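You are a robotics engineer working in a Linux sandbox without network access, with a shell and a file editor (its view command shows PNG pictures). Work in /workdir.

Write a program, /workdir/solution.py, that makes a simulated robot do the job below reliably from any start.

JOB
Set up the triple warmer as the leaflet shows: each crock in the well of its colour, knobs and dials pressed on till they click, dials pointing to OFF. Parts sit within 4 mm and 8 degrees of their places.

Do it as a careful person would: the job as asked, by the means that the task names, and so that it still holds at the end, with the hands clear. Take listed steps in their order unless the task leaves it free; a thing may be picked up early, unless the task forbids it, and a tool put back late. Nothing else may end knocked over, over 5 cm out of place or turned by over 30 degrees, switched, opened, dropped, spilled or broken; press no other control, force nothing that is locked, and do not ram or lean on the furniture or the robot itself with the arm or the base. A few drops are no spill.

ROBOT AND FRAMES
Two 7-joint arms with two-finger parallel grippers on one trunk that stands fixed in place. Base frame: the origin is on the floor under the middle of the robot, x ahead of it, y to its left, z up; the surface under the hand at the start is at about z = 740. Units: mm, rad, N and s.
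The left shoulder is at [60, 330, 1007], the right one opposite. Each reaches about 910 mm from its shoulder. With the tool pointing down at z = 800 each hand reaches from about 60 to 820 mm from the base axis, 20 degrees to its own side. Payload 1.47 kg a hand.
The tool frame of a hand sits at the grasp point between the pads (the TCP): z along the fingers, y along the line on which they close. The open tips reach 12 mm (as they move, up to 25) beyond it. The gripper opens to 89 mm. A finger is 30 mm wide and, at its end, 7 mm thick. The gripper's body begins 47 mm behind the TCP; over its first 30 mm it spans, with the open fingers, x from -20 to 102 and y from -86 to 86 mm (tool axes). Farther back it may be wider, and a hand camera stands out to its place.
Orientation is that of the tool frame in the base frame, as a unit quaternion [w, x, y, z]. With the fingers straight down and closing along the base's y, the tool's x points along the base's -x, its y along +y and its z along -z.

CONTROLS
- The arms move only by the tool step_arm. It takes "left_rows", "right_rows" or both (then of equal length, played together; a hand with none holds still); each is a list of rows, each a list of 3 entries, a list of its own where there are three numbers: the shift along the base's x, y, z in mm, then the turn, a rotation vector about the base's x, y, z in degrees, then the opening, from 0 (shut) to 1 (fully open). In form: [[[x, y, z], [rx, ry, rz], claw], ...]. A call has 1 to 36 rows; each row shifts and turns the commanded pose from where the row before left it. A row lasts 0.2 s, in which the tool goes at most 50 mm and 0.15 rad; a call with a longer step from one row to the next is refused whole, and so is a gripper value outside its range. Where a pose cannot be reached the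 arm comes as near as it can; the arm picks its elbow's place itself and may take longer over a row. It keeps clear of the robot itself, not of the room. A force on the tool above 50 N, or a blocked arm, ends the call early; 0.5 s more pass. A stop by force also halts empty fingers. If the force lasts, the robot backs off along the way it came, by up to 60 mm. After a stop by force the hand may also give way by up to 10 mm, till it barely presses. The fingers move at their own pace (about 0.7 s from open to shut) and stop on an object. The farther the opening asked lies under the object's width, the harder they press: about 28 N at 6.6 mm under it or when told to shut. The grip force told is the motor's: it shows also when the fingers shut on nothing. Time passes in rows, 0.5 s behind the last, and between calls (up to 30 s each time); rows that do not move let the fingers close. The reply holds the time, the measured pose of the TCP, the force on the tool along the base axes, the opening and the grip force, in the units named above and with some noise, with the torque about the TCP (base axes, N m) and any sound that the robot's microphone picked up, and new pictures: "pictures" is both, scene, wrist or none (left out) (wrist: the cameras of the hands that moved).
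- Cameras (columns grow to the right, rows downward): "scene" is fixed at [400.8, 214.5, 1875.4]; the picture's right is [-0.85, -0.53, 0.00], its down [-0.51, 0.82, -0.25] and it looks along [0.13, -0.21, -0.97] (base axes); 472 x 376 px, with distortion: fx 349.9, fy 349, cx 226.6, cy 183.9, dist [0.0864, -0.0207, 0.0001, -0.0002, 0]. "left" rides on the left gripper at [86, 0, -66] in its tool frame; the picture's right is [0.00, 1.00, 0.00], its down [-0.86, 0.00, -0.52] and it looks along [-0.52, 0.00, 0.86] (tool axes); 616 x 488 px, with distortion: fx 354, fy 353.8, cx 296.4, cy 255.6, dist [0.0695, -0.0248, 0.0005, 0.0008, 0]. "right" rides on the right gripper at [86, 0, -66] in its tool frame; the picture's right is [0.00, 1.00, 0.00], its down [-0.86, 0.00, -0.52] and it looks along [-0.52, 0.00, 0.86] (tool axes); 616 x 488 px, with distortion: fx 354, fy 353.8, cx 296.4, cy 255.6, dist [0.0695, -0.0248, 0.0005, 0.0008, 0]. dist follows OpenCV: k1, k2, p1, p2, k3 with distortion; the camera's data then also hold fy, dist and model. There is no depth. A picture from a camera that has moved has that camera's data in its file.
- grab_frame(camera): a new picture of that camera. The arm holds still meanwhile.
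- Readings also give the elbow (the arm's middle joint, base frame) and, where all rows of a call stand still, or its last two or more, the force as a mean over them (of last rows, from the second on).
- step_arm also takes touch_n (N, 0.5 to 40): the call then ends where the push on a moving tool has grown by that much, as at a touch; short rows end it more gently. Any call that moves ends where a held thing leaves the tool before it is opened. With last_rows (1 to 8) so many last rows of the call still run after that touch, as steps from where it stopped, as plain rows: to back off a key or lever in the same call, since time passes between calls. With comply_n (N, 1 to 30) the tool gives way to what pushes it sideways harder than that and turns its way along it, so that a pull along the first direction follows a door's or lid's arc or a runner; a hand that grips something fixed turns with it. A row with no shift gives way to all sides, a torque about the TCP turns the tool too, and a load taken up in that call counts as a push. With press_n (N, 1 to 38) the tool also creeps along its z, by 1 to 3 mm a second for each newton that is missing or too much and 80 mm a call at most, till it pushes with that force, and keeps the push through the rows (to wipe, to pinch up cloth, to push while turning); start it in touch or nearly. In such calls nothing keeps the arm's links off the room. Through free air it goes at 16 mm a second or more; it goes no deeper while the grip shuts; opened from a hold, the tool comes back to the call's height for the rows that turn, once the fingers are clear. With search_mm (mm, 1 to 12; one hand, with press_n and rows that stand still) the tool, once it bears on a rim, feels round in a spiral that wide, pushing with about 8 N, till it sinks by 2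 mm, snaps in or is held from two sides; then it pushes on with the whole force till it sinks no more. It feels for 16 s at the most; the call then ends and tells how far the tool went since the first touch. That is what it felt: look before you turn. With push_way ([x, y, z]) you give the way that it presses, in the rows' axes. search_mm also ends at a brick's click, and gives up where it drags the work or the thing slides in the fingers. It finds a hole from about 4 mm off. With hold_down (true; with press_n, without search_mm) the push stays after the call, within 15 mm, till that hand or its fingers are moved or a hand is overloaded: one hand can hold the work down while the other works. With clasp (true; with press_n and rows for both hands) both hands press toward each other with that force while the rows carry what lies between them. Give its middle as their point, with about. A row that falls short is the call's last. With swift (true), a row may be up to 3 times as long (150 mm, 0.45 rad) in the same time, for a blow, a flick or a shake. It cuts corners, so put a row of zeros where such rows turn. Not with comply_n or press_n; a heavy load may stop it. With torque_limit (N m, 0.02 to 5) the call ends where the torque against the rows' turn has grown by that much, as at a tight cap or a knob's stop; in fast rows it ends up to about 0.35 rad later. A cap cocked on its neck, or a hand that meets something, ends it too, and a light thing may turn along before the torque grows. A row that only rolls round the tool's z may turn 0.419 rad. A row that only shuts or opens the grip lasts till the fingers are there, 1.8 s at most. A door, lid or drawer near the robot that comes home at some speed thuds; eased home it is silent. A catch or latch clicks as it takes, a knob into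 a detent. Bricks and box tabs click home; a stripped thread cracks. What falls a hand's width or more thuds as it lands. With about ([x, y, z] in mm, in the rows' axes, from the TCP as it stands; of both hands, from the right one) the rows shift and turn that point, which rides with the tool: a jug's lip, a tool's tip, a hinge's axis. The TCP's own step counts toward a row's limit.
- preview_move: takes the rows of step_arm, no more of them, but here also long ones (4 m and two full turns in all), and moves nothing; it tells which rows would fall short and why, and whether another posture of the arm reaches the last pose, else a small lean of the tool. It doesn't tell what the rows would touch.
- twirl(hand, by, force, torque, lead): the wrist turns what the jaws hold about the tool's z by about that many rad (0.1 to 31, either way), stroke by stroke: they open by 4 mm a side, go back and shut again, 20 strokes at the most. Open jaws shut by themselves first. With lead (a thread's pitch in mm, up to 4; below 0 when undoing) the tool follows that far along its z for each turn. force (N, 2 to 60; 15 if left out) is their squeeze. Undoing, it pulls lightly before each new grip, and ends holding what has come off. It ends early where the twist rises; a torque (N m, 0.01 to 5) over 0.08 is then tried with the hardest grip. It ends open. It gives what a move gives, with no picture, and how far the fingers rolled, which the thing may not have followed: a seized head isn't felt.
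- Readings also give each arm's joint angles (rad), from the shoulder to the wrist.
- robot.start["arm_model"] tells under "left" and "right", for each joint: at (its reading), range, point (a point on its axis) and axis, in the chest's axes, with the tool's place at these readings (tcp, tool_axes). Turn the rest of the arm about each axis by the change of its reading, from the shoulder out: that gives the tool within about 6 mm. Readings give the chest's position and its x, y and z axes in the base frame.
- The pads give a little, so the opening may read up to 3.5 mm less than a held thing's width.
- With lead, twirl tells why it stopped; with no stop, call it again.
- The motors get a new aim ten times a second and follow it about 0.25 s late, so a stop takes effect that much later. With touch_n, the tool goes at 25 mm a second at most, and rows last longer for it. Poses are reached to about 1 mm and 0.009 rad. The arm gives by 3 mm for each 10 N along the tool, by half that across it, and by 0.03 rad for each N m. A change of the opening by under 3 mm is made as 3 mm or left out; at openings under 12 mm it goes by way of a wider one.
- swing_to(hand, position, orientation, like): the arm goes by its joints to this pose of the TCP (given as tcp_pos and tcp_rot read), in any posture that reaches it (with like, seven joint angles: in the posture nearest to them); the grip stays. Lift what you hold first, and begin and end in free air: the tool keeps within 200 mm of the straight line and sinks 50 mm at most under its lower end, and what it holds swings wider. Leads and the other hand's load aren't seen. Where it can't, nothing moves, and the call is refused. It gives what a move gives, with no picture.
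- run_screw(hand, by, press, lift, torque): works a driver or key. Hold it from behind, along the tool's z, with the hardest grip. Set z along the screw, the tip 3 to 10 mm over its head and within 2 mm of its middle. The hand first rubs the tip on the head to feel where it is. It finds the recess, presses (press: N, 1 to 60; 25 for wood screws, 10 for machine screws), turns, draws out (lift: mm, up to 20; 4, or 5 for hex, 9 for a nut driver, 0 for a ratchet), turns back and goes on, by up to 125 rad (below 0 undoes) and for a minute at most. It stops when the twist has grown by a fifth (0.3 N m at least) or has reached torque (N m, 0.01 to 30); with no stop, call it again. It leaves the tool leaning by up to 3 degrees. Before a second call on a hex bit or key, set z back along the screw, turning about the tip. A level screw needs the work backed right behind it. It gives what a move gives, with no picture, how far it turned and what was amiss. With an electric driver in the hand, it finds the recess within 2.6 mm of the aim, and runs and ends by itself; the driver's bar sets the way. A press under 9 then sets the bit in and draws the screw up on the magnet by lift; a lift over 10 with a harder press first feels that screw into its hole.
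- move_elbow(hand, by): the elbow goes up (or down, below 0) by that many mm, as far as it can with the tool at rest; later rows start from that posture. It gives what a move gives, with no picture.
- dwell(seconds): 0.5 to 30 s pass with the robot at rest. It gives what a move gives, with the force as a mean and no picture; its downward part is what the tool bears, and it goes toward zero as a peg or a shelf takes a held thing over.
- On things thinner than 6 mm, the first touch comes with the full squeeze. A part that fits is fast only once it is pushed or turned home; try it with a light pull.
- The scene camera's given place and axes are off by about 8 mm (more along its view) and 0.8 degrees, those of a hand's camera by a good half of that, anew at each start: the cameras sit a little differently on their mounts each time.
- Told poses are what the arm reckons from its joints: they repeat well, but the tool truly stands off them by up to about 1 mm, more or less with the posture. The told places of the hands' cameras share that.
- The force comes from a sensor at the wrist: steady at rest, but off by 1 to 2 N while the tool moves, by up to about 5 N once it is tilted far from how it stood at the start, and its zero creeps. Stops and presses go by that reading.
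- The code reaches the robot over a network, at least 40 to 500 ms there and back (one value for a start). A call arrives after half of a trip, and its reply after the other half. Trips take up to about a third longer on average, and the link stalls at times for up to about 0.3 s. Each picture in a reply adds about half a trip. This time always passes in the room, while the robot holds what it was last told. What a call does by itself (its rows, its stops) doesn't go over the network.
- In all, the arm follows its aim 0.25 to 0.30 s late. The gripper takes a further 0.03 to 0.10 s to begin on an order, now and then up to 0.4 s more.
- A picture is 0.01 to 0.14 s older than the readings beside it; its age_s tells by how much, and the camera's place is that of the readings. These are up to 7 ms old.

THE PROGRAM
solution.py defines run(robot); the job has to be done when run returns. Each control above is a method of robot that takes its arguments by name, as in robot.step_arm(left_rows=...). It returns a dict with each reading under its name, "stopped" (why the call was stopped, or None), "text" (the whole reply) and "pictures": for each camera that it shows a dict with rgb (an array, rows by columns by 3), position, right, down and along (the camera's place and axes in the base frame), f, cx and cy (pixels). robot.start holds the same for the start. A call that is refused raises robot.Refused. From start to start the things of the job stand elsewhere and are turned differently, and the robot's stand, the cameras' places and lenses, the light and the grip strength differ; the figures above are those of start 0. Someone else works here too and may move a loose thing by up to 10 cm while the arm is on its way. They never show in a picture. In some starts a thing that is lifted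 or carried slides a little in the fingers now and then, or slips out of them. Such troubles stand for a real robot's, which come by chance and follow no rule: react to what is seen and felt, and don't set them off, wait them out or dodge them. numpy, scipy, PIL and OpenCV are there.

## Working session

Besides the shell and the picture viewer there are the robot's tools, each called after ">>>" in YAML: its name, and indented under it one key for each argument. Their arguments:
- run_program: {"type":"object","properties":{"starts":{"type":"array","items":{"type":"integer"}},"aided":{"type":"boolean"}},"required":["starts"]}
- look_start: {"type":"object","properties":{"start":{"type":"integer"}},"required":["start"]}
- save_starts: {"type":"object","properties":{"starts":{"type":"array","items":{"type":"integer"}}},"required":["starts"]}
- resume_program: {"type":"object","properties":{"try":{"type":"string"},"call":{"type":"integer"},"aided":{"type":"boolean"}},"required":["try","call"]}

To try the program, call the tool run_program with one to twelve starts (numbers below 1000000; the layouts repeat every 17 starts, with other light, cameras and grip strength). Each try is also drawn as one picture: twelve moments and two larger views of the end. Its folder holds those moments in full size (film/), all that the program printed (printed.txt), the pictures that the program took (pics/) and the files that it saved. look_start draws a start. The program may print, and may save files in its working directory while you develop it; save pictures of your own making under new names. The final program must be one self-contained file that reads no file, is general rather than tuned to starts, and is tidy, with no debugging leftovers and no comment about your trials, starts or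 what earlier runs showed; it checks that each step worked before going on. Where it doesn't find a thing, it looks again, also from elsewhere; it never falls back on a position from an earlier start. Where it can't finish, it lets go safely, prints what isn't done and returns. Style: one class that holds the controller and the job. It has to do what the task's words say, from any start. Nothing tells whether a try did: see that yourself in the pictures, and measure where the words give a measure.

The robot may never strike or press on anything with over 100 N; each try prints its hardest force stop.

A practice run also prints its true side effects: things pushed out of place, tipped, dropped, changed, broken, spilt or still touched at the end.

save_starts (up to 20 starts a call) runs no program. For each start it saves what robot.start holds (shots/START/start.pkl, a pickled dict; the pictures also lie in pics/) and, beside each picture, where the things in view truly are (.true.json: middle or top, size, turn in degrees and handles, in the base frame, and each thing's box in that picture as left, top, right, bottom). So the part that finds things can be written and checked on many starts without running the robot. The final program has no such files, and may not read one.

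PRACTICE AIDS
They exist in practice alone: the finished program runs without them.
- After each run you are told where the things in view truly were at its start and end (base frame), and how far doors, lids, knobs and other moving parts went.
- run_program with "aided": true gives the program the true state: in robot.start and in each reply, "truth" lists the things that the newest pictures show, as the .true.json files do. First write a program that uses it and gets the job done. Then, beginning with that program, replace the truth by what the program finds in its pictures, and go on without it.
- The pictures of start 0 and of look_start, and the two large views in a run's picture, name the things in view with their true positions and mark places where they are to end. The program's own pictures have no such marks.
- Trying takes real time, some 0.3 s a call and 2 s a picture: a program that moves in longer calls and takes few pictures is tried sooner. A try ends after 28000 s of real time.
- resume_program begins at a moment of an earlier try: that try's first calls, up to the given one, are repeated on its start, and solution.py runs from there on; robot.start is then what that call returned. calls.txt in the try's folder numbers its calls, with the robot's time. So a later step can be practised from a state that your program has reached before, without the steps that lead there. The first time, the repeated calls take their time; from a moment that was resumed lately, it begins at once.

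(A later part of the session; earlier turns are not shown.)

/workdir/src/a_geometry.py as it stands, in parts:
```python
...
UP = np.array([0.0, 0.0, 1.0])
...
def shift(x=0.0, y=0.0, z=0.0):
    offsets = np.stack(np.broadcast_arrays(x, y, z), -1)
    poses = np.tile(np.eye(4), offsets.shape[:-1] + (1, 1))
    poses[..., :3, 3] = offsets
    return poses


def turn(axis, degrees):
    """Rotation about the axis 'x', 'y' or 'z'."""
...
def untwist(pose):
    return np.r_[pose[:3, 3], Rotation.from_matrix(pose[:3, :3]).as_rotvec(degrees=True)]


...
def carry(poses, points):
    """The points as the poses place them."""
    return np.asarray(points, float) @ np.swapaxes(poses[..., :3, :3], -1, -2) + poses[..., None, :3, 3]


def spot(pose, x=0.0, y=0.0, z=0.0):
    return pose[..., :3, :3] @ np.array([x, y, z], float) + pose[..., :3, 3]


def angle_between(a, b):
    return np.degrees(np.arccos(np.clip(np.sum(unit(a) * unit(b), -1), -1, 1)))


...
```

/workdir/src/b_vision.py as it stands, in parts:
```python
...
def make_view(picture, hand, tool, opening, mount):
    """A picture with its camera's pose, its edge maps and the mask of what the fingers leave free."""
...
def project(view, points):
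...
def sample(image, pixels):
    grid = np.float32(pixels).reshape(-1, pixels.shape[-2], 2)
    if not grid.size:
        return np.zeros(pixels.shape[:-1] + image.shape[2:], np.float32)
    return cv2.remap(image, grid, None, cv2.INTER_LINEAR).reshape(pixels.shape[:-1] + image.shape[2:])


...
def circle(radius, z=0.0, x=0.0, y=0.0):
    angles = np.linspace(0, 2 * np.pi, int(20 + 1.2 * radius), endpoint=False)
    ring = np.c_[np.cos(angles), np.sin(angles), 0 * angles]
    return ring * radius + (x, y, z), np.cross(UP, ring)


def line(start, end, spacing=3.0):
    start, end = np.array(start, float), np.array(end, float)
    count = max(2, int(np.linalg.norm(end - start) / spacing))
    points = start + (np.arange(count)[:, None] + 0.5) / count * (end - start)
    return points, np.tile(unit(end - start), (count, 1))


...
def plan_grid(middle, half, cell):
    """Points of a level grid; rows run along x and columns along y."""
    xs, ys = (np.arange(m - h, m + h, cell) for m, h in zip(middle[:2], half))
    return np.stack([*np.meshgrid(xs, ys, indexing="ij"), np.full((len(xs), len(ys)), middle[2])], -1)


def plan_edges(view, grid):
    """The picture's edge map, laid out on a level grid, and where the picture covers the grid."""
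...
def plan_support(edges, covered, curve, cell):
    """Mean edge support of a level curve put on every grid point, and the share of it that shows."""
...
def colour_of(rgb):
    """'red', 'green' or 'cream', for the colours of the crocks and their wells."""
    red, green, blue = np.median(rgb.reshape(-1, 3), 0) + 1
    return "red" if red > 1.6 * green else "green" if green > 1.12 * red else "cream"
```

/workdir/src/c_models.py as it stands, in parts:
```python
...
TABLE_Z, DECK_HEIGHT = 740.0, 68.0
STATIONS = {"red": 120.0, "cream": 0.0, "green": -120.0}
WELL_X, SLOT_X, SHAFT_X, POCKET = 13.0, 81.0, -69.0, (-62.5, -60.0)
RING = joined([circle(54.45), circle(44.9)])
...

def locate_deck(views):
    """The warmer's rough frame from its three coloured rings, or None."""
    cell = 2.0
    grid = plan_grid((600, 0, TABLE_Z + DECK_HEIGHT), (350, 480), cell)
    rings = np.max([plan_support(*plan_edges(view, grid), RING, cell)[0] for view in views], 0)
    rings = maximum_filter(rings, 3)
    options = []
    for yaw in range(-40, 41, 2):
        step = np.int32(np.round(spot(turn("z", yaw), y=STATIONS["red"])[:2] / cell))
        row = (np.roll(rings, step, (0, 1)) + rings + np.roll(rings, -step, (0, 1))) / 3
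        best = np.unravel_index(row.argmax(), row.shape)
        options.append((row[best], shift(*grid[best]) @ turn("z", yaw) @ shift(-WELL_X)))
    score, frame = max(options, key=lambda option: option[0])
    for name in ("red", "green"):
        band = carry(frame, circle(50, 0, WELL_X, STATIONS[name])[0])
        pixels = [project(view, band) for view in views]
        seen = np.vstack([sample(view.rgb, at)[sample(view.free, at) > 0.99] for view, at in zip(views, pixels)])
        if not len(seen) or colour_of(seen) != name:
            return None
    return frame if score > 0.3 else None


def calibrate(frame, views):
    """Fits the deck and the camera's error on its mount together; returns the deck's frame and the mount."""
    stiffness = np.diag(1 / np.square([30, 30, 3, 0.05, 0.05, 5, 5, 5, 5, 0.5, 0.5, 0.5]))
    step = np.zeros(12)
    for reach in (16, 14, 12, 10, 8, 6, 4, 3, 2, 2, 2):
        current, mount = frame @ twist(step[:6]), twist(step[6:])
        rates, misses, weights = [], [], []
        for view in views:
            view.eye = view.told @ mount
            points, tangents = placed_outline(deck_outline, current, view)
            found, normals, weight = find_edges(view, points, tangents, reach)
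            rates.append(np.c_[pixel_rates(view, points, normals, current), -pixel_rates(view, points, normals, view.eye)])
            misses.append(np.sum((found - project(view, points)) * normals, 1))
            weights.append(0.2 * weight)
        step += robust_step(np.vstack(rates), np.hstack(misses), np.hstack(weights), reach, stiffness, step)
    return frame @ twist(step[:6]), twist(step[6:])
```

>>> run_program:
  starts: [2,3,5,6,7,8,10,11,12,14,15,16]
  aided: true

```text
start 2: the program ran to its end; ended at 14 s after 7 calls; force stops 0; side effects: none; picture: runs/010_start2/film.png
truly, at the start (base frame, mm): triple warmer middle [605.0, -58.0, 780.0], turned -90.0 degrees; small red crock middle [405.0, 210.0, 787.0], turned -66.0 degrees; small lid middle [383.0, -455.0, 764.0], turned 147.0 degrees; lid rest middle [435.0, 67.0, 792.0], turned -90.0 degrees; small cream crock middle [747.0, 342.0, 783.0], turned 12.0 degrees; small lid middle [534.0, -316.0, 764.0], turned 84.0 degrees; lid rest middle [435.0, -18.0, 792.0], turned -90.0 degrees; small green crock middle [428.0, 431.0, 783.0], turned 10.0 degrees; small lid middle [627.0, -545.0, 760.0], turned 123.0 degrees; lid rest middle [435.0, -103.0, 792.0], turned -90.0 degrees; spoon cup middle [422.0, -283.0, 766.0], turned -180.0 degrees; lid knob middle [391.0, -301.0, 763.0], turned 91.0 degrees; grey dial middle [500.0, 341.0, 759.0], turned -104.0 degrees; lid knob middle [752.0, -436.0, 753.0], turned -101.0 degrees; grey dial middle [678.0, 433.0, 756.0], turned 51.0 degrees; lid knob middle [701.0, -353.0, 763.0], turned 176.0 degrees
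truly, at the end (base frame, mm): triple warmer middle [605.0, -58.0, 780.0], turned -90.0 degrees; small red crock middle [405.0, 210.0, 787.0], turned -66.0 degrees; small lid middle [383.0, -455.0, 764.0], turned 147.0 degrees; lid rest middle [435.0, 67.0, 792.0], turned -90.0 degrees; small cream crock middle [747.0, 342.0, 783.0], turned 12.0 degrees; small lid middle [534.0, -316.0, 764.0], turned 84.0 degrees; lid rest middle [435.0, -18.0, 792.0], turned -90.0 degrees; small green crock middle [428.0, 431.0, 783.0], turned 10.0 degrees; small lid middle [627.0, -545.0, 760.0], turned 123.0 degrees; lid rest middle [435.0, -103.0, 792.0], turned -90.0 degrees; spoon cup middle [422.0, -283.0, 766.0], turned -180.0 degrees; lid knob middle [391.0, -301.0, 763.0], turned 91.0 degrees; grey dial middle [500.0, 341.0, 759.0], turned -104.0 degrees; lid knob middle [752.0, -436.0, 753.0], turned -101.0 degrees; grey dial middle [678.0, 433.0, 756.0], turned 51.0 degrees; lid knob middle [701.0, -353.0, 763.0], turned 176.0 degrees
deck None

start 3: the program ran to its end; ended at 131 s after 87 calls; force stops 0; side effects: none; picture: runs/010_start3/film.png
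truly, at the start (base frame, mm): triple warmer middle [503.0, -109.0, 780.0], turned -90.0 degrees; small red crock middle [314.0, 148.0, 787.0], turned -137.0 degrees; small lid middle [314.0, -456.0, 764.0], turned -178.0 degrees; lid rest middle [311.0, 9.0, 792.0], turned -88.0 degrees; small cream crock middle [588.0, 233.0, 787.0], turned 94.0 degrees; small lid middle [457.0, -387.0, 764.0], turned -90.0 degrees; lid rest middle [315.0, -76.0, 792.0], turned -88.0 degrees; small green crock middle [348.0, 375.0, 783.0], turned 14.0 degrees; small lid middle [650.0, -469.0, 760.0], turned 77.0 degrees; lid rest middle [319.0, -161.0, 792.0], turned -88.0 degrees; spoon cup middle [267.0, -344.0, 771.0], turned -92.0 degrees; lid knob middle [266.0, -549.0, 753.0], turned 166.0 degrees; grey dial middle [523.0, 373.0, 749.0], turned -42.0 degrees; lid knob middle [447.0, -612.0, 753.0], turned -95.0 degrees; grey dial middle [596.0, 370.0, 749.0], turned -28.0 degrees; lid knob middle [545.0, -516.0, 763.0], turned -23.0 degrees
truly, at the end (base frame, mm): triple warmer middle [503.0, -109.0, 780.0], turned -90.0 degrees; small red crock middle [314.0, 148.0, 787.0], turned -137.0 degrees; small lid middle [314.0, -456.0, 764.0], turned -178.0 degrees; lid rest middle [311.0, 9.0, 792.0], turned -88.0 degrees; small cream crock middle [588.0, 233.0, 787.0], turned 94.0 degrees; small lid middle [457.0, -387.0, 764.0], turned -90.0 degrees; lid rest middle [315.0, -76.0, 792.0], turned -88.0 degrees; small green crock middle [348.0, 375.0, 783.0], turned 14.0 degrees; small lid middle [650.0, -469.0, 760.0], turned 77.0 degrees; lid rest middle [319.0, -161.0, 792.0], turned -88.0 degrees; spoon cup middle [267.0, -344.0, 771.0], turned -92.0 degrees; lid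 knob middle [266.0, -549.0, 753.0], turned 166.0 degrees; grey dial middle [523.0, 373.0, 749.0], turned -42.0 degrees; lid knob middle [447.0, -612.0, 753.0], turned -95.0 degrees; grey dial middle [596.0, 370.0, 749.0], turned -28.0 degrees; lid knob middle [545.0, -516.0, 763.0], turned -23.0 degrees
deck [ 507. -106.  808.    0.    0.    0.]
noview grey dial [540. 127. 759.]
noview grey dial [596. 370. 749.]
noview grey dial [523. 373. 749.]
noview lid knob [ 447. -612.  753.]
noview lid knob [ 266. -549.  753.]
noview small lid [ 650. -469.  760.]

start 5: the program ran to its end; ended at 150 s after 93 calls; force stops 0; side effects: none; picture: runs/010_start5/film.png
truly, at the start (base frame, mm): triple warmer middle [605.0, 92.0, 780.0], turned -90.0 degrees; small red crock middle [609.0, 372.0, 787.0], turned 159.0 degrees; small lid middle [425.0, -317.0, 764.0], turned 169.0 degrees; lid rest middle [420.0, 217.0, 792.0], turned -90.0 degrees; small cream crock middle [642.0, 598.0, 783.0], turned 162.0 degrees; small lid middle [588.0, -240.0, 764.0], turned 80.0 degrees; lid rest middle [420.0, 132.0, 792.0], turned -90.0 degrees; small green crock middle [455.0, 557.0, 787.0], turned 74.0 degrees; small lid middle [682.0, -366.0, 762.0], turned 89.0 degrees; lid rest middle [420.0, 47.0, 792.0], turned -90.0 degrees; spoon cup middle [386.0, -22.0, 781.0], turned -14.0 degrees; lid knob middle [596.0, -397.0, 753.0], turned -61.0 degrees; grey dial middle [401.0, 380.0, 759.0], turned 117.0 degrees; lid knob middle [450.0, -98.0, 755.0], turned -138.0 degrees; grey dial middle [718.0, 328.0, 755.0], turned 171.0 degrees; lid knob middle [682.0, -203.0, 763.0], turned -87.0 degrees
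truly, at the end (base frame, mm): triple warmer middle [605.0, 92.0, 780.0], turned -90.0 degrees; small red crock middle [609.0, 372.0, 787.0], turned 159.0 degrees; small lid middle [425.0, -317.0, 764.0], turned 169.0 degrees; small cream crock middle [642.0, 598.0, 783.0], turned 162.0 degrees; small lid middle [588.0, -240.0, 764.0], turned 80.0 degrees; lid rest middle [420.0, 132.0, 792.0], turned -90.0 degrees; small green crock middle [455.0, 557.0, 787.0], turned 74.0 degrees; small lid middle [682.0, -366.0, 762.0], turned 89.0 degrees; lid rest middle [420.0, 47.0, 792.0], turned -90.0 degrees; spoon cup middle [386.0, -22.0, 781.0], turned -14.0 degrees; lid knob middle [596.0, -397.0, 753.0], turned -61.0 degrees; grey dial middle [401.0, 380.0, 759.0], turned 117.0 degrees; lid knob middle [450.0, -98.0, 755.0], turned -138.0 degrees; lid knob middle [682.0, -203.0, 763.0], turned -87.0 degrees; grey dial middle [708.0, 392.0, 759.0], turned -19.0 degrees; blue board middle [555.0, -242.0, 745.0], turned -90.0 degrees
deck [605.  92. 808.   0.   0.   0.]
noview grey dial [718. 328. 755.]
noview grey dial [401. 380. 759.]
noview grey dial [708. 392. 759.]
noview lid knob [ 596. -397.  753.]
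noview lid knob [450. -98. 755.]

start 6: the program ran to its end; ended at 147 s after 87 calls; force stops 0; side effects: none; picture: runs/010_start6/film.png
truly, at the start (base frame, mm): triple warmer middle [664.0, -4.0, 780.0], turned -94.0 degrees; small red crock middle [774.0, 309.0, 784.0], turned 100.0 degrees; small lid middle [530.0, -512.0, 754.0], turned -29.0 degrees; lid rest middle [491.0, 114.0, 792.0], turned -91.0 degrees; small cream crock middle [702.0, 507.0, 783.0], turned -23.0 degrees; small lid middle [493.0, -297.0, 764.0], turned 24.0 degrees; lid rest middle [490.0, 29.0, 792.0], turned -91.0 degrees; small green crock middle [480.0, 404.0, 787.0], turned -90.0 degrees; small lid middle [760.0, -447.0, 763.0], turned 13.0 degrees; lid rest middle [489.0, -56.0, 792.0], turned -91.0 degrees; spoon cup middle [397.0, -204.0, 756.0], turned -35.0 degrees; lid knob middle [784.0, -327.0, 753.0], turned 60.0 degrees; grey dial middle [449.0, 233.0, 757.0], turned -149.0 degrees; lid knob middle [666.0, -296.0, 763.0], turned 92.0 degrees; grey dial middle [498.0, 491.0, 749.0], turned -118.0 degrees; lid knob middle [752.0, -257.0, 763.0], turned -82.0 degrees
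truly, at the end (base frame, mm): triple warmer middle [664.0, -4.0, 780.0], turned -94.0 degrees; small red crock middle [774.0, 309.0, 784.0], turned 100.0 degrees; small lid middle [530.0, -512.0, 754.0], turned -29.0 degrees; lid rest middle [491.0, 114.0, 792.0], turned -91.0 degrees; small cream crock middle [702.0, 507.0, 783.0], turned -23.0 degrees; small lid middle [493.0, -297.0, 764.0], turned 24.0 degrees; lid rest middle [490.0, 29.0, 792.0], turned -91.0 degrees; small green crock middle [480.0, 404.0, 787.0], turned -90.0 degrees; small lid middle [760.0, -447.0, 763.0], turned 13.0 degrees; lid rest middle [489.0, -56.0, 792.0], turned -91.0 degrees; spoon cup middle [397.0, -204.0, 756.0], turned -35.0 degrees; lid knob middle [784.0, -327.0, 753.0], turned 60.0 degrees; grey dial middle [449.0, 233.0, 757.0], turned -149.0 degrees; lid knob middle [666.0, -296.0, 763.0], turned 92.0 degrees; grey dial middle [498.0, 491.0, 749.0], turned -118.0 degrees; lid knob middle [752.0, -257.0, 763.0], turned -82.0 degrees
deck [663.   -3.1 808.    0.    0.   -4. ]
noview grey dial [449. 233. 757.]
noview grey dial [498. 491. 749.]
noview small lid [ 530. -512.  754.]
noview lid knob [ 784. -327.  753.]
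noview spoon cup [ 397. -204.  756.]

start 7: the program ran to its end; ended at 14 s after 7 calls; force stops 0; side effects: none; picture: runs/010_start7/film.png
truly, at the start (base frame, mm): triple warmer middle [608.0, -103.0, 780.0], turned -90.0 degrees; small red crock middle [555.0, 177.0, 787.0], turned -90.0 degrees; small lid middle [432.0, -531.0, 764.0], turned -72.0 degrees; lid rest middle [435.0, 17.0, 792.0], turned -90.0 degrees; small cream crock middle [699.0, 282.0, 787.0], turned 134.0 degrees; small lid middle [503.0, -380.0, 764.0], turned -86.0 degrees; lid rest middle [435.0, -68.0, 792.0], turned -90.0 degrees; small green crock middle [447.0, 376.0, 783.0], turned 114.0 degrees; small lid middle [621.0, -382.0, 764.0], turned -99.0 degrees; lid rest middle [435.0, -153.0, 792.0], turned -90.0 degrees; spoon cup middle [538.0, -523.0, 781.0], turned -43.0 degrees; lid knob middle [574.0, -636.0, 753.0], turned 141.0 degrees; grey dial middle [557.0, 380.0, 749.0], turned -3.0 degrees; lid knob middle [366.0, -331.0, 753.0], turned 57.0 degrees; grey dial middle [566.0, 330.0, 759.0], turned -111.0 degrees; lid knob middle [642.0, -595.0, 753.0], turned -17.0 degrees
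truly, at the end (base frame, mm): triple warmer middle [608.0, -103.0, 780.0], turned -90.0 degrees; small red crock middle [555.0, 177.0, 787.0], turned -90.0 degrees; small lid middle [432.0, -531.0, 764.0], turned -72.0 degrees; lid rest middle [435.0, 17.0, 792.0], turned -90.0 degrees; small cream crock middle [699.0, 282.0, 787.0], turned 134.0 degrees; small lid middle [503.0, -380.0, 764.0], turned -86.0 degrees; lid rest middle [435.0, -68.0, 792.0], turned -90.0 degrees; small green crock middle [447.0, 376.0, 783.0], turned 114.0 degrees; small lid middle [621.0, -382.0, 764.0], turned -99.0 degrees; lid rest middle [435.0, -153.0, 792.0], turned -90.0 degrees; spoon cup middle [538.0, -523.0, 781.0], turned -43.0 degrees; grey dial middle [557.0, 380.0, 749.0], turned -3.0 degrees; lid knob middle [366.0, -331.0, 753.0], turned 57.0 degrees; grey dial middle [566.0, 330.0, 759.0], turned -111.0 degrees; grey dial middle [450.0, 105.0, 756.0], turned 108.0 degrees; draining board middle [555.0, 227.0, 745.0], turned -90.0 degrees
deck None

start 8: the program ran to its end; ended at 152 s after 89 calls; force stops 0; side effects: none; picture: runs/010_start8/film.png
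truly, at the start (base frame, mm): triple warmer middle [625.0, 96.0, 780.0], turned -84.0 degrees; small red crock middle [565.0, 380.0, 787.0], turned -91.0 degrees; small lid middle [526.0, -362.0, 763.0], turned -60.0 degrees; lid rest middle [438.0, 208.0, 792.0], turned -90.0 degrees; small cream crock middle [696.0, 498.0, 787.0], turned -100.0 degrees; small lid middle [470.0, -186.0, 764.0], turned -142.0 degrees; lid rest middle [438.0, 123.0, 792.0], turned -90.0 degrees; small green crock middle [412.0, 477.0, 787.0], turned -125.0 degrees; small lid middle [726.0, -332.0, 762.0], turned -145.0 degrees; lid rest middle [438.0, 38.0, 792.0], turned -90.0 degrees; spoon cup middle [376.0, 110.0, 771.0], turned 124.0 degrees; lid knob middle [734.0, -191.0, 753.0], turned 29.0 degrees; grey dial middle [574.0, 476.0, 759.0], turned 96.0 degrees; lid knob middle [367.0, -129.0, 753.0], turned 165.0 degrees; grey dial middle [386.0, 307.0, 749.0], turned -138.0 degrees; lid knob middle [621.0, -389.0, 753.0], turned 105.0 degrees
truly, at the end (base frame, mm): triple warmer middle [625.0, 96.0, 780.0], turned -84.0 degrees; small red crock middle [565.0, 380.0, 787.0], turned -91.0 degrees; small lid middle [526.0, -362.0, 763.0], turned -60.0 degrees; lid rest middle [438.0, 208.0, 792.0], turned -90.0 degrees; small cream crock middle [696.0, 498.0, 787.0], turned -100.0 degrees; small lid middle [470.0, -186.0, 764.0], turned -142.0 degrees; lid rest middle [438.0, 123.0, 792.0], turned -90.0 degrees; small green crock middle [412.0, 477.0, 787.0], turned -125.0 degrees; small lid middle [726.0, -332.0, 762.0], turned -145.0 degrees; lid rest middle [438.0, 38.0, 792.0], turned -90.0 degrees; spoon cup middle [376.0, 110.0, 771.0], turned 124.0 degrees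; lid knob middle [734.0, -191.0, 753.0], turned 29.0 degrees; grey dial middle [574.0, 476.0, 759.0], turned 96.0 degrees; lid knob middle [367.0, -129.0, 753.0], turned 165.0 degrees; lid knob middle [621.0, -389.0, 753.0], turned 105.0 degrees; grey dial middle [518.0, 587.0, 749.0], turned -92.0 degrees
deck [627.1  92.6 808.    0.    0.    6. ]
noview grey dial [386. 307. 749.]
noview grey dial [574. 476. 759.]
noview lid knob [ 621. -389.  753.]
noview blue board [ 555. -242.  745.]
noview lid knob [ 734. -191.  753.]
noview lid knob [ 367. -129.  753.]
noview slotted board [438.  83. 751.]

start 10: the program ran to its end; ended at 137 s after 91 calls; force stops 0; side effects: none; picture: runs/010_start10/film.png
truly, at the start (base frame, mm): triple warmer middle [619.0, 46.0, 780.0], turned -88.0 degrees; small red crock middle [535.0, 319.0, 787.0], turned -89.0 degrees; small lid middle [405.0, -287.0, 764.0], turned 140.0 degrees; lid rest middle [435.0, 167.0, 792.0], turned -90.0 degrees; small cream crock middle [663.0, 503.0, 785.0], turned 32.0 degrees; small lid middle [555.0, -242.0, 764.0], turned -90.0 degrees; lid rest middle [435.0, 82.0, 792.0], turned -90.0 degrees; small green crock middle [381.0, 355.0, 787.0], turned -142.0 degrees; small lid middle [760.0, -336.0, 759.0], turned -43.0 degrees; lid rest middle [435.0, -3.0, 792.0], turned -90.0 degrees; spoon cup middle [459.0, -183.0, 767.0], turned -178.0 degrees; lid knob middle [651.0, -380.0, 763.0], turned 150.0 degrees; grey dial middle [445.0, 245.0, 756.0], turned -164.0 degrees; lid knob middle [596.0, -422.0, 753.0], turned -79.0 degrees; grey dial middle [639.0, 336.0, 759.0], turned -166.0 degrees; lid knob middle [706.0, -215.0, 763.0], turned 30.0 degrees
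truly, at the end (base frame, mm): triple warmer middle [619.0, 46.0, 780.0], turned -88.0 degrees; small red crock middle [535.0, 319.0, 787.0], turned -89.0 degrees; small lid middle [405.0, -287.0, 764.0], turned 140.0 degrees; small cream crock middle [663.0, 503.0, 785.0], turned 32.0 degrees; small lid middle [555.0, -242.0, 764.0], turned -90.0 degrees; small lid middle [760.0, -336.0, 759.0], turned -43.0 degrees; lid rest middle [435.0, -3.0, 792.0], turned -90.0 degrees; spoon cup middle [459.0, -183.0, 767.0], turned -178.0 degrees; lid knob middle [651.0, -380.0, 763.0], turned 150.0 degrees; lid knob middle [596.0, -422.0, 753.0], turned -79.0 degrees; grey dial middle [639.0, 336.0, 759.0], turned -166.0 degrees; lid knob middle [706.0, -215.0, 763.0], turned 30.0 degrees; grey dial middle [509.0, 505.0, 749.0], turned -35.0 degrees; draining board middle [534.0, 369.0, 745.0], turned -89.0 degrees; blue board middle [555.0, -292.0, 745.0], turned -90.0 degrees
deck [619.   47.5 808.    0.    0.    2. ]
noview grey dial [445. 245. 756.]
noview grey dial [639. 336. 759.]
noview grey dial [509. 505. 749.]
noview lid knob [ 596. -422.  753.]
noview small lid [ 760. -336.  759.]

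start 11: the program ran to its end; ended at 147 s after 87 calls; force stops 0; side effects: none; picture: runs/010_start11/film.png
truly, at the start (base frame, mm): triple warmer middle [605.0, 42.0, 780.0], turned -90.0 degrees; small red crock middle [395.0, 469.0, 787.0], turned 124.0 degrees; small lid middle [450.0, -438.0, 760.0], turned 73.0 degrees; lid rest middle [435.0, 167.0, 792.0], turned -90.0 degrees; small cream crock middle [654.0, 471.0, 787.0], turned 9.0 degrees; small lid middle [582.0, -251.0, 764.0], turned 116.0 degrees; lid rest middle [435.0, 82.0, 792.0], turned -90.0 degrees; small green crock middle [385.0, 306.0, 787.0], turned -151.0 degrees; small lid middle [655.0, -412.0, 763.0], turned 126.0 degrees; lid rest middle [435.0, -3.0, 792.0], turned -90.0 degrees; spoon cup middle [363.0, 28.0, 771.0], turned 24.0 degrees; lid knob middle [540.0, -341.0, 763.0], turned -103.0 degrees; grey dial middle [541.0, 530.0, 749.0], turned 62.0 degrees; lid knob middle [366.0, -163.0, 754.0], turned -50.0 degrees; grey dial middle [738.0, 199.0, 749.0], turned -25.0 degrees; lid knob middle [746.0, -308.0, 753.0], turned 134.0 degrees
truly, at the end (base frame, mm): triple warmer middle [605.0, 42.0, 780.0], turned -90.0 degrees; small red crock middle [395.0, 469.0, 787.0], turned 124.0 degrees; small lid middle [450.0, -438.0, 760.0], turned 73.0 degrees; lid rest middle [435.0, 167.0, 792.0], turned -90.0 degrees; small cream crock middle [654.0, 471.0, 787.0], turned 9.0 degrees; small lid middle [582.0, -251.0, 764.0], turned 116.0 degrees; lid rest middle [435.0, 82.0, 792.0], turned -90.0 degrees; small green crock middle [385.0, 306.0, 787.0], turned -151.0 degrees; small lid middle [655.0, -412.0, 763.0], turned 126.0 degrees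; lid rest middle [435.0, -3.0, 792.0], turned -90.0 degrees; spoon cup middle [363.0, 28.0, 771.0], turned 24.0 degrees; lid knob middle [540.0, -341.0, 763.0], turned -103.0 degrees; grey dial middle [541.0, 530.0, 749.0], turned 62.0 degrees; lid knob middle [366.0, -163.0, 754.0], turned -50.0 degrees; grey dial middle [738.0, 199.0, 749.0], turned -25.0 degrees; lid knob middle [746.0, -308.0, 753.0], turned 134.0 degrees
deck [607.  38. 808.   0.   0.   0.]
noview grey dial [738. 199. 749.]
noview grey dial [641. 342. 759.]
noview grey dial [541. 530. 749.]
noview small lid [ 450. -438.  760.]
noview lid knob [ 746. -308.  753.]
noview lid knob [ 366. -163.  754.]

start 12: the program ran to its end; ended at 184 s after 95 calls; force stops 0; side effects: none; picture: runs/010_start12/film.png
truly, at the start (base frame, mm): triple warmer middle [705.0, 42.0, 780.0], turned -90.0 degrees; small red crock middle [636.0, 317.0, 787.0], turned -88.0 degrees; small lid middle [528.0, -387.0, 764.0], turned -93.0 degrees; lid rest middle [525.0, 144.0, 792.0], turned -93.0 degrees; small cream crock middle [824.0, 346.0, 784.0], turned -75.0 degrees; small lid middle [639.0, -251.0, 764.0], turned -93.0 degrees; lid rest middle [521.0, 60.0, 792.0], turned -93.0 degrees; small green crock middle [484.0, 415.0, 787.0], turned 28.0 degrees; small lid middle [760.0, -407.0, 764.0], turned 72.0 degrees; lid rest middle [517.0, -25.0, 792.0], turned -93.0 degrees; spoon cup middle [617.0, -399.0, 781.0], turned 129.0 degrees; lid knob middle [746.0, -307.0, 763.0], turned 34.0 degrees; grey dial middle [629.0, 517.0, 749.0], turned 23.0 degrees; lid knob middle [860.0, -215.0, 753.0], turned -137.0 degrees; grey dial middle [492.0, 313.0, 759.0], turned -149.0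 degrees; lid knob middle [753.0, -194.0, 763.0], turned -16.0 degrees
truly, at the end (base frame, mm): triple warmer middle [705.0, 42.0, 780.0], turned -90.0 degrees; small red crock middle [636.0, 317.0, 787.0], turned -88.0 degrees; small lid middle [528.0, -387.0, 764.0], turned -93.0 degrees; lid rest middle [525.0, 144.0, 792.0], turned -93.0 degrees; small cream crock middle [824.0, 346.0, 784.0], turned -75.0 degrees; small lid middle [639.0, -251.0, 764.0], turned -93.0 degrees; lid rest middle [521.0, 60.0, 792.0], turned -93.0 degrees; small green crock middle [484.0, 415.0, 787.0], turned 28.0 degrees; small lid middle [760.0, -407.0, 764.0], turned 72.0 degrees; lid rest middle [517.0, -25.0, 792.0], turned -93.0 degrees; spoon cup middle [617.0, -399.0, 781.0], turned 129.0 degrees; lid knob middle [746.0, -307.0, 763.0], turned 34.0 degrees; grey dial middle [629.0, 517.0, 749.0], turned 23.0 degrees; lid knob middle [860.0, -215.0, 753.0], turned -137.0 degrees; grey dial middle [492.0, 313.0, 759.0], turned -149.0 degrees; lid knob middle [753.0, -194.0, 763.0], turned -16.0 degrees
deck [701.  46. 808.   0.   0.   0.]
noview grey dial [728. 268. 759.]
noview grey dial [492. 313. 759.]
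noview grey dial [629. 517. 749.]
noview lid knob [ 860. -215.  753.]
noview slotted board [519.  20. 751.]
noview draining board [634. 367. 745.]

start 14: the program did not end by itself; ended at 121 s after 86 calls; force stops 0; side effects: none; picture: runs/010_start14/film.png
truly, at the start (base frame, mm): triple warmer middle [655.0, 42.0, 780.0], turned -90.0 degrees; small red crock middle [583.0, 319.0, 787.0], turned -88.0 degrees; small lid middle [538.0, -455.0, 760.0], turned -177.0 degrees; lid rest middle [485.0, 167.0, 792.0], turned -90.0 degrees; small cream crock middle [789.0, 392.0, 777.0], turned -6.0 degrees; small lid middle [660.0, -290.0, 764.0], turned -14.0 degrees; lid rest middle [485.0, 82.0, 792.0], turned -90.0 degrees; small green crock middle [471.0, 415.0, 787.0], turned -88.0 degrees; small lid middle [704.0, -405.0, 763.0], turned 97.0 degrees; lid rest middle [485.0, -3.0, 792.0], turned -90.0 degrees; spoon cup middle [413.0, 11.0, 771.0], turned -70.0 degrees; lid knob middle [424.0, -197.0, 754.0], turned -147.0 degrees; grey dial middle [690.0, 508.0, 749.0], turned -158.0 degrees; lid knob middle [488.0, -186.0, 753.0], turned 51.0 degrees; grey dial middle [784.0, 197.0, 749.0], turned 148.0 degrees; lid knob middle [857.0, -239.0, 754.0], turned -169.0 degrees
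truly, at the end (base frame, mm): triple warmer middle [655.0, 42.0, 780.0], turned -90.0 degrees; small red crock middle [583.0, 319.0, 787.0], turned -88.0 degrees; small lid middle [538.0, -455.0, 760.0], turned -177.0 degrees; lid rest middle [485.0, 167.0, 792.0], turned -90.0 degrees; small cream crock middle [789.0, 392.0, 777.0], turned -6.0 degrees; small lid middle [660.0, -290.0, 764.0], turned -14.0 degrees; lid rest middle [485.0, 82.0, 792.0], turned -90.0 degrees; small green crock middle [471.0, 415.0, 787.0], turned -88.0 degrees; small lid middle [704.0, -405.0, 763.0], turned 97.0 degrees; lid rest middle [485.0, -3.0, 792.0], turned -90.0 degrees; spoon cup middle [413.0, 11.0, 771.0], turned -70.0 degrees; lid knob middle [424.0, -197.0, 754.0], turned -147.0 degrees; grey dial middle [690.0, 508.0, 749.0], turned -158.0 degrees; lid knob middle [488.0, -186.0, 753.0], turned 51.0 degrees; grey dial middle [784.0, 197.0, 749.0], turned 148.0 degrees; lid knob middle [857.0, -239.0, 754.0], turned -169.0 degrees
deck [657.  38. 808.   0.   0.   0.]
noview grey dial [784. 197. 749.]
noview grey dial [487. 297. 759.]
noview grey dial [690. 508. 749.]
noview small lid [ 538. -455.  760.]
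noview lid knob [ 857. -239.  754.]
noview lid knob [ 424. -197.  754.]
noview lid knob [ 488. -186.  753.]

start 15: the program ran to its end; ended at 13 s after 7 calls; force stops 0; side effects: none; picture: runs/010_start15/film.png
truly, at the start (base frame, mm): triple warmer middle [570.0, -54.0, 780.0], turned -90.0 degrees; small red crock middle [501.0, 215.0, 787.0], turned 160.0 degrees; small lid middle [337.0, -460.0, 764.0], turned 19.0 degrees; lid rest middle [405.0, 63.0, 792.0], turned -96.0 degrees; small cream crock middle [665.0, 353.0, 787.0], turned -108.0 degrees; small lid middle [451.0, -320.0, 764.0], turned 89.0 degrees; lid rest middle [396.0, -21.0, 792.0], turned -96.0 degrees; small green crock middle [358.0, 352.0, 787.0], turned -170.0 degrees; small lid middle [660.0, -325.0, 761.0], turned 85.0 degrees; lid rest middle [387.0, -106.0, 792.0], turned -96.0 degrees; spoon cup middle [332.0, -262.0, 763.0], turned 169.0 degrees; lid knob middle [373.0, -365.0, 763.0], turned -100.0 degrees; grey dial middle [385.0, 232.0, 759.0], turned 36.0 degrees; lid knob middle [298.0, -289.0, 754.0], turned -120.0 degrees; grey dial middle [455.0, 408.0, 749.0], turned 55.0 degrees; lid knob middle [568.0, -546.0, 753.0], turned -69.0 degrees
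truly, at the end (base frame, mm): triple warmer middle [570.0, -54.0, 780.0], turned -90.0 degrees; small red crock middle [501.0, 215.0, 787.0], turned 160.0 degrees; small lid middle [337.0, -460.0, 764.0], turned 19.0 degrees; lid rest middle [405.0, 63.0, 792.0], turned -96.0 degrees; small cream crock middle [665.0, 353.0, 787.0], turned -108.0 degrees; small lid middle [451.0, -320.0, 764.0], turned 89.0 degrees; lid rest middle [396.0, -21.0, 792.0], turned -96.0 degrees; small green crock middle [358.0, 352.0, 787.0], turned -170.0 degrees; small lid middle [660.0, -325.0, 761.0], turned 85.0 degrees; lid rest middle [387.0, -106.0, 792.0], turned -96.0 degrees; spoon cup middle [332.0, -262.0, 763.0], turned 169.0 degrees; lid knob middle [373.0, -365.0, 763.0], turned -100.0 degrees; grey dial middle [385.0, 232.0, 759.0], turned 36.0 degrees; lid knob middle [298.0, -289.0, 754.0], turned -120.0 degrees; grey dial middle [455.0, 408.0, 749.0], turned 55.0 degrees; lid knob middle [568.0, -546.0, 753.0], turned -69.0 degrees
deck None

start 16: the program ran to its end; ended at 171 s after 87 calls; force stops 0; side effects: none; picture: runs/010_start16/film.png
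truly, at the start (base frame, mm): triple warmer middle [595.0, 38.0, 780.0], turned -91.0 degrees; small red crock middle [580.0, 315.0, 787.0], turned -88.0 degrees; small lid middle [426.0, -374.0, 764.0], turned -155.0 degrees; lid rest middle [435.0, 167.0, 792.0], turned -90.0 degrees; small cream crock middle [721.0, 407.0, 787.0], turned 149.0 degrees; small lid middle [580.0, -243.0, 764.0], turned -90.0 degrees; lid rest middle [435.0, 82.0, 792.0], turned -90.0 degrees; small green crock middle [454.0, 457.0, 787.0], turned -115.0 degrees; small lid middle [726.0, -413.0, 762.0], turned -161.0 degrees; lid rest middle [435.0, -3.0, 792.0], turned -90.0 degrees; spoon cup middle [372.0, 48.0, 771.0], turned -98.0 degrees; lid knob middle [737.0, -211.0, 763.0], turned -140.0 degrees; grey dial middle [594.0, 526.0, 749.0], turned 174.0 degrees; lid knob middle [622.0, -422.0, 753.0], turned 44.0 degrees; grey dial middle [438.0, 319.0, 759.0], turned -115.0 degrees; lid knob middle [743.0, -119.0, 753.0], turned -35.0 degrees
truly, at the end (base frame, mm): triple warmer middle [595.0, 38.0, 780.0], turned -91.0 degrees; small red crock middle [580.0, 315.0, 787.0], turned -88.0 degrees; small lid middle [426.0, -374.0, 764.0], turned -155.0 degrees; small cream crock middle [721.0, 407.0, 787.0], turned 149.0 degrees; small lid middle [580.0, -243.0, 764.0], turned -90.0 degrees; small green crock middle [454.0, 457.0, 787.0], turned -115.0 degrees; small lid middle [726.0, -413.0, 762.0], turned -161.0 degrees; lid rest middle [435.0, -3.0, 792.0], turned -90.0 degrees; spoon cup middle [372.0, 48.0, 771.0], turned -98.0 degrees; lid knob middle [737.0, -211.0, 763.0], turned -140.0 degrees; grey dial middle [594.0, 526.0, 749.0], turned 174.0 degrees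; lid knob middle [622.0, -422.0, 753.0], turned 44.0 degrees; grey dial middle [438.0, 319.0, 759.0], turned -115.0 degrees; lid knob middle [743.0, -119.0, 753.0], turned -35.0 degrees; grey dial middle [737.0, 182.0, 749.0], turned -136.0 degrees; draining board middle [579.0, 365.0, 745.0], turned -88.0 degrees
deck [593.   38.5 808.    0.    0.   -2. ]
noview grey dial [737. 182. 749.]
noview grey dial [438. 319. 759.]
noview grey dial [594. 526. 749.]
noview lid knob [ 622. -422.  753.]
noview lid knob [ 737. -211.  763.]
noview lid knob [ 743. -119.  753.]
```

```bash
cd /workdir; du -sh runs; df -h /workdir | tail -1
```

```text
777M	runs
/dev/vda        252G  2.2G   80G   3% /
```

```bash
cd /workdir && tail -5 runs/010_start14/printed.txt; tail -2 runs/010_start14/calls.txt | cut -c1-300; cat > dev/ld.py <<'E'
import sys,pickle,glob,time
for f in sorted(glob.glob('/workdir/src/*.py')): exec(compile(open(f).read(),f,'exec'))
np.set_printoptions(suppress=True,linewidth=200,precision=2)
def load(f,tags=None,cal=True):
    d=pickle.load(open(f if f.endswith('.pkl') else '/workdir/runs/%s/survey.pkl'%f,'rb')); vs=[]
    for l in d['log']:
        if tags and l['tag'] not in tags: continue
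        v=make_view(l['pic'],l['hand'],l['tool'],l['opening'],d['mount'][l['hand']] if cal else None); v.tag=l['tag']; v.truth=l.get('truth'); v.raw=l['pic']['rgb']; vs.append(v)
    return d,vs
def sheet(ims,cols,out='dev/a.jpg'):
    h=max(i.shape[0] for i in ims); w=max(i.shape[1] for i in ims)
    ims=[cv2.copyMakeBorder(np.ascontiguousarray(i),0,h-i.shape[0],0,w-i.shape[1],0) for i in ims]
    while len(ims)%cols: ims.append(ims[0]*0)
    cv2.imwrite('/workdir/'+out,np.vstack([np.hstack(ims[i:i+cols]) for i in range(0,len(ims),cols)])[:,:,::-1],[1,92])
E
cat > dev/t3.py <<'E'
exec(open('dev/ld.py').read())
ims=[]
for r in ['010_start2','009_start2','010_start7','010_start15']:
    d,vs=load(r,['look'],False)
    for v in vs: ims.append(np.uint8(v.raw*(0.6+0.4*v.free[...,None]))[::-1,::-1])
    cell=2.;grid = plan_grid((600, 0, 808), (350, 480), cell)
    print([plan_support(*plan_edges(view, grid), RING, cell)[0].max() for view in vs],[v.faint for v in vs])
sheet([cv2.resize(i,None,fx=.7,fy=.7) for i in ims],4)
E
python dev/t3.py
```

```text
noview grey dial [690. 508. 749.]
noview small lid [ 538. -455.  760.]
noview lid knob [ 857. -239.  754.]
noview lid knob [ 424. -197.  754.]
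noview lid knob [ 488. -186.  753.]
85 121.2 s swing_to
86 121.3 s grab_frame
[np.float32(0.8878275), np.float32(0.92826945)] [0.065958511531353, 0.061463539935648445]
[np.float32(0.8820392), np.float32(0.93143344)] [0.06584710765630007, 0.061629733517766]
[np.float32(0.9253342), np.float32(0.90458834)] [0.06491932317614556, 0.057329786457121376]
[np.float32(0.85512227), np.float32(0.8914137)] [0.06958939552307129, 0.0584913394227624]
```

View /workdir/dev/a.jpg

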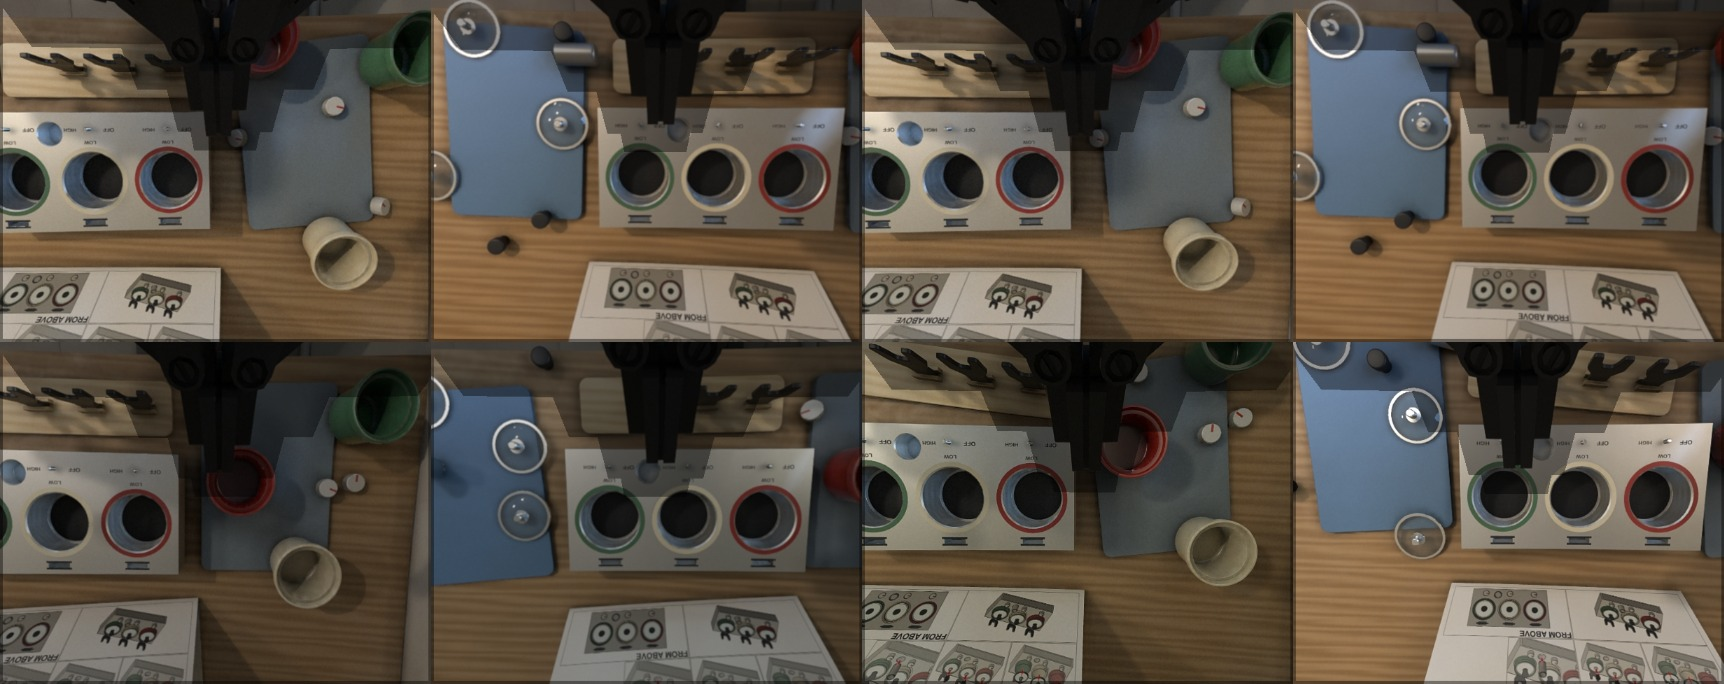

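```bash
cd /workdir && free -m; cat /sys/fs/cgroup/memory.max /sys/fs/cgroup/memory.events 2>/dev/null; ls runs/010_start14; python - <<'E'
s=open('src/c_models.py').read()
a=s.index('def locate_deck'); b=s.index('def calibrate')
s=s[:a]+'''def locate_deck(view):
    """The warmer's rough frame from its three coloured rings, or None."""
    cell = 2.0
    grid = plan_grid((600, 0, TABLE_Z + DECK_HEIGHT), (350, 480), cell)
    rings = maximum_filter(plan_support(*plan_edges(view, grid), RING, cell)[0], 3)
    options = []
    for yaw in range(-40, 41):
        step = np.int32(np.round(spot(turn("z", yaw), y=STATIONS["red"])[:2] / cell))
        row = (np.roll(rings, step, (0, 1)) + rings + np.roll(rings, -step, (0, 1))) / 3
        best = np.unravel_index(row.argmax(), row.shape)
        options.append((row[best], shift(*grid[best]) @ turn("z", yaw) @ shift(-WELL_X)))
    score, frame = max(options, key=lambda option: option[0])
    for name in ("red", "green"):
        band = project(view, carry(frame, circle(50, 0, WELL_X, STATIONS[name])[0]))
        seen = sample(view.rgb, band)[sample(view.free, band) > 0.99]
        if len(seen) < 20 or colour_of(seen) != name:
            return None
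    return frame if score > 0.4 else None


'''+s[b:]
open('src/c_models.py','w').write(s)
E
cat > dev/t3.py <<'E'
exec(open('dev/ld.py').read())
for f in sorted(glob.glob('runs/0[01][09]_*/survey.pkl')):
    d,vs=load(f,['look'],False)
    w=[t for t in d['truth'] if 'warmer' in t['name']][0]
    print(f[5:-11],w['centre'],[None if W is None else untwist(W)[[0,1,5]].round() for W in map(locate_deck,vs)])
print([t for t in d['truth'] if 'board' in t['name']])
import collections
print(collections.Counter((t['name'],tuple(t['size'])) for f in glob.glob('runs/0[01][09]_*/survey.pkl') for t in pickle.load(open(f,'rb'))['truth']))
E
python dev/t3.py
```

```text
               total        used        free      shared  buff/cache   available
Mem:            3984         347        3220          13         640        3636
Swap:              0           0           0
calls.txt
film
film.png
pics
printed.txt
solution.py
009_start1 [505.0, -8.0, 780.0] [array([505.,  -6.,  -2.]), None]
009_start2 [605.0, -58.0, 780.0] [array([611., -54.,  -1.]), array([605., -56.,  -1.])]
009_start3 [503.0, -109.0, 780.0] [None, array([ 505., -114.,   -1.])]
009_start4 [655.0, 92.0, 780.0] [array([663.,  92.,  -1.]), None]
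010_start10 [619.0, 46.0, 780.0] [array([619.,  48.,   1.]), array([619.,  46.,   1.])]
010_start11 [605.0, 42.0, 780.0] [array([609.,  40.,   0.]), array([605.,  36.,  -1.])]
010_start12 [705.0, 42.0, 780.0] [array([701.,  46.,  -1.]), array([711.,  42.,  -1.])]
010_start15 [570.0, -54.0, 780.0] [array([571., -56.,  -1.]), None]
010_start16 [595.0, 38.0, 780.0] [array([593.,  38.,  -2.]), None]
010_start2 [605.0, -58.0, 780.0] [array([611., -56.,  -1.]), None]
010_start3 [503.0, -109.0, 780.0] [None, array([ 505., -114.,   -1.])]
010_start5 [605.0, 92.0, 780.0] [array([607.,  92.,  -1.]), None]
010_start6 [664.0, -4.0, 780.0] [array([665.,  -1.,  -5.]), array([663.,  -5.,  -4.])]
010_start7 [608.0, -103.0, 780.0] [None, array([605., -98.,  -1.])]
010_start8 [625.0, 96.0, 780.0] [array([627.,  93.,   6.]), None]
[{'name': 'slotted board', 'centre': [438.0, 83.0, 751.0], 'size': [340.0, 90.0, 23.0], 'yaw': -90.0, 'tilt': 0, 'foot_top_z': [740.0, 763.0]}, {'name': 'blue board', 'centre': [555.0, -242.0, 745.0], 'size': [230.0, 330.0, 10.0], 'yaw': -90.0, 'tilt': 0, 'foot_top_z': [740.0, 750.0]}]
Counter({('small lid', (89.0, 89.0, 28.0)): 45, ('lid rest', (54.0, 6.0, 85.0)): 45, ('lid knob', (30.0, 30.0, 27.0)): 45, ('grey dial', (31.0, 31.0, 18.0)): 40, ('triple warmer', (370.0, 190.0, 80.0)): 15, ('small red crock', (102.0, 102.0, 75.0)): 15, ('small cream crock', (102.0, 102.0, 75.0)): 15, ('small green crock', (102.0, 102.0, 75.0)): 15, ('spoon cup', (34.0, 34.0, 62.0)): 15, ('slotted board', (340.0, 90.0, 23.0)): 2, ('draining board', (230.0, 330.0, 10.0)): 1, ('blue board', (230.0, 330.0, 10.0)): 1})
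```

```bash
cd /workdir && cat > dev/t3.py <<'E'
exec(open('dev/ld.py').read())
for f in sorted(glob.glob('runs/0[01][09]_*/survey.pkl')):
    d,vs=load(f,['look'])
    if not d['deck']: continue
    W=d['deck']['left']; o=[]
    for view in vs:
      for name in STATIONS:
        band = project(view, carry(W, circle(50, 0, WELL_X, STATIONS[name])[0]))
        seen = sample(view.rgb, band)[sample(view.free, band) > 0.99]
        o.append(np.median(seen,0).astype(int).tolist() if len(seen)>20 else None)
    print(f[5:-11],o)
# ortho mosaics
ims=[]
for r in ['010_start3','010_start5','010_start6','010_start8','010_start12','010_start16']:
    d,vs=load(r,['look','over']); W=d['deck']['left']
    G=plan_grid((W[0,3]+40,W[1,3],745),(380,720),2)
    acc=np.zeros(G.shape,np.float32); best=np.zeros(G.shape[:2])
    for v in vs:
        px=project(v,G); w=sample(v.free,px)*(90-angle_between(v.eye[:3,3]-G,UP)); c=sample(v.rgb,px)
        acc[w>best]=c[w>best]; best=np.maximum(best,w)
    im=np.uint8(np.clip(acc*1.3,0,255))[::-1,::-1].copy()
    for y in range(-700,701,100): cv2.putText(im,str(y),(int(360-y/2)-10,375),0,.35,(255,255,0)); cv2.line(im,(int(360-y/2),360),(int(360-y/2),366),(255,255,0))
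    for x in range(-300,401,100): cv2.putText(im,'-'+str(x) if 0 else str(x),(0,int(210-x/2)+4),0,.35,(255,255,0))
    ims.append(im)
sheet(ims,2)
E
python dev/t3.py
```

```text
009_start1 [[122, 45, 42], [167, 157, 133], [65, 89, 69], [133, 59, 53], [202, 186, 153], [73, 100, 72]]
009_start2 [[114, 48, 42], [170, 158, 130], [75, 97, 73], [107, 44, 38], [163, 146, 117], [67, 85, 61]]
009_start3 [[110, 48, 44], [160, 146, 128], None, [133, 60, 52], [164, 155, 136], [82, 109, 81]]
009_start4 [[115, 48, 44], [171, 164, 142], [64, 92, 71], [103, 51, 49], [166, 156, 136], [72, 96, 74]]
010_start10 [[115, 51, 50], [167, 160, 146], [72, 98, 82], [81, 44, 47], [155, 154, 142], [64, 93, 77]]
010_start11 [[131, 49, 44], [189, 174, 146], [71, 97, 72], [140, 62, 59], [204, 186, 159], [76, 103, 77]]
010_start12 [[115, 45, 42], [171, 167, 149], [64, 94, 74], [101, 43, 43], [155, 150, 134], [61, 86, 67]]
010_start16 [[83, 33, 30], [112, 105, 89], [52, 70, 55], [56, 33, 35], [114, 111, 95], [46, 66, 51]]
010_start3 [[111, 52, 46], [160, 146, 127], None, [131, 60, 52], [163, 154, 136], [82, 110, 81]]
010_start5 [[116, 51, 48], [173, 167, 151], [70, 97, 78], None, [163, 161, 150], [72, 101, 80]]
010_start6 [[101, 38, 33], [149, 136, 115], [64, 84, 63], [120, 64, 60], [173, 162, 140], [78, 106, 76]]
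010_start8 [[109, 49, 47], [159, 156, 141], [63, 91, 73], None, [115, 113, 100], [59, 81, 63]]
```

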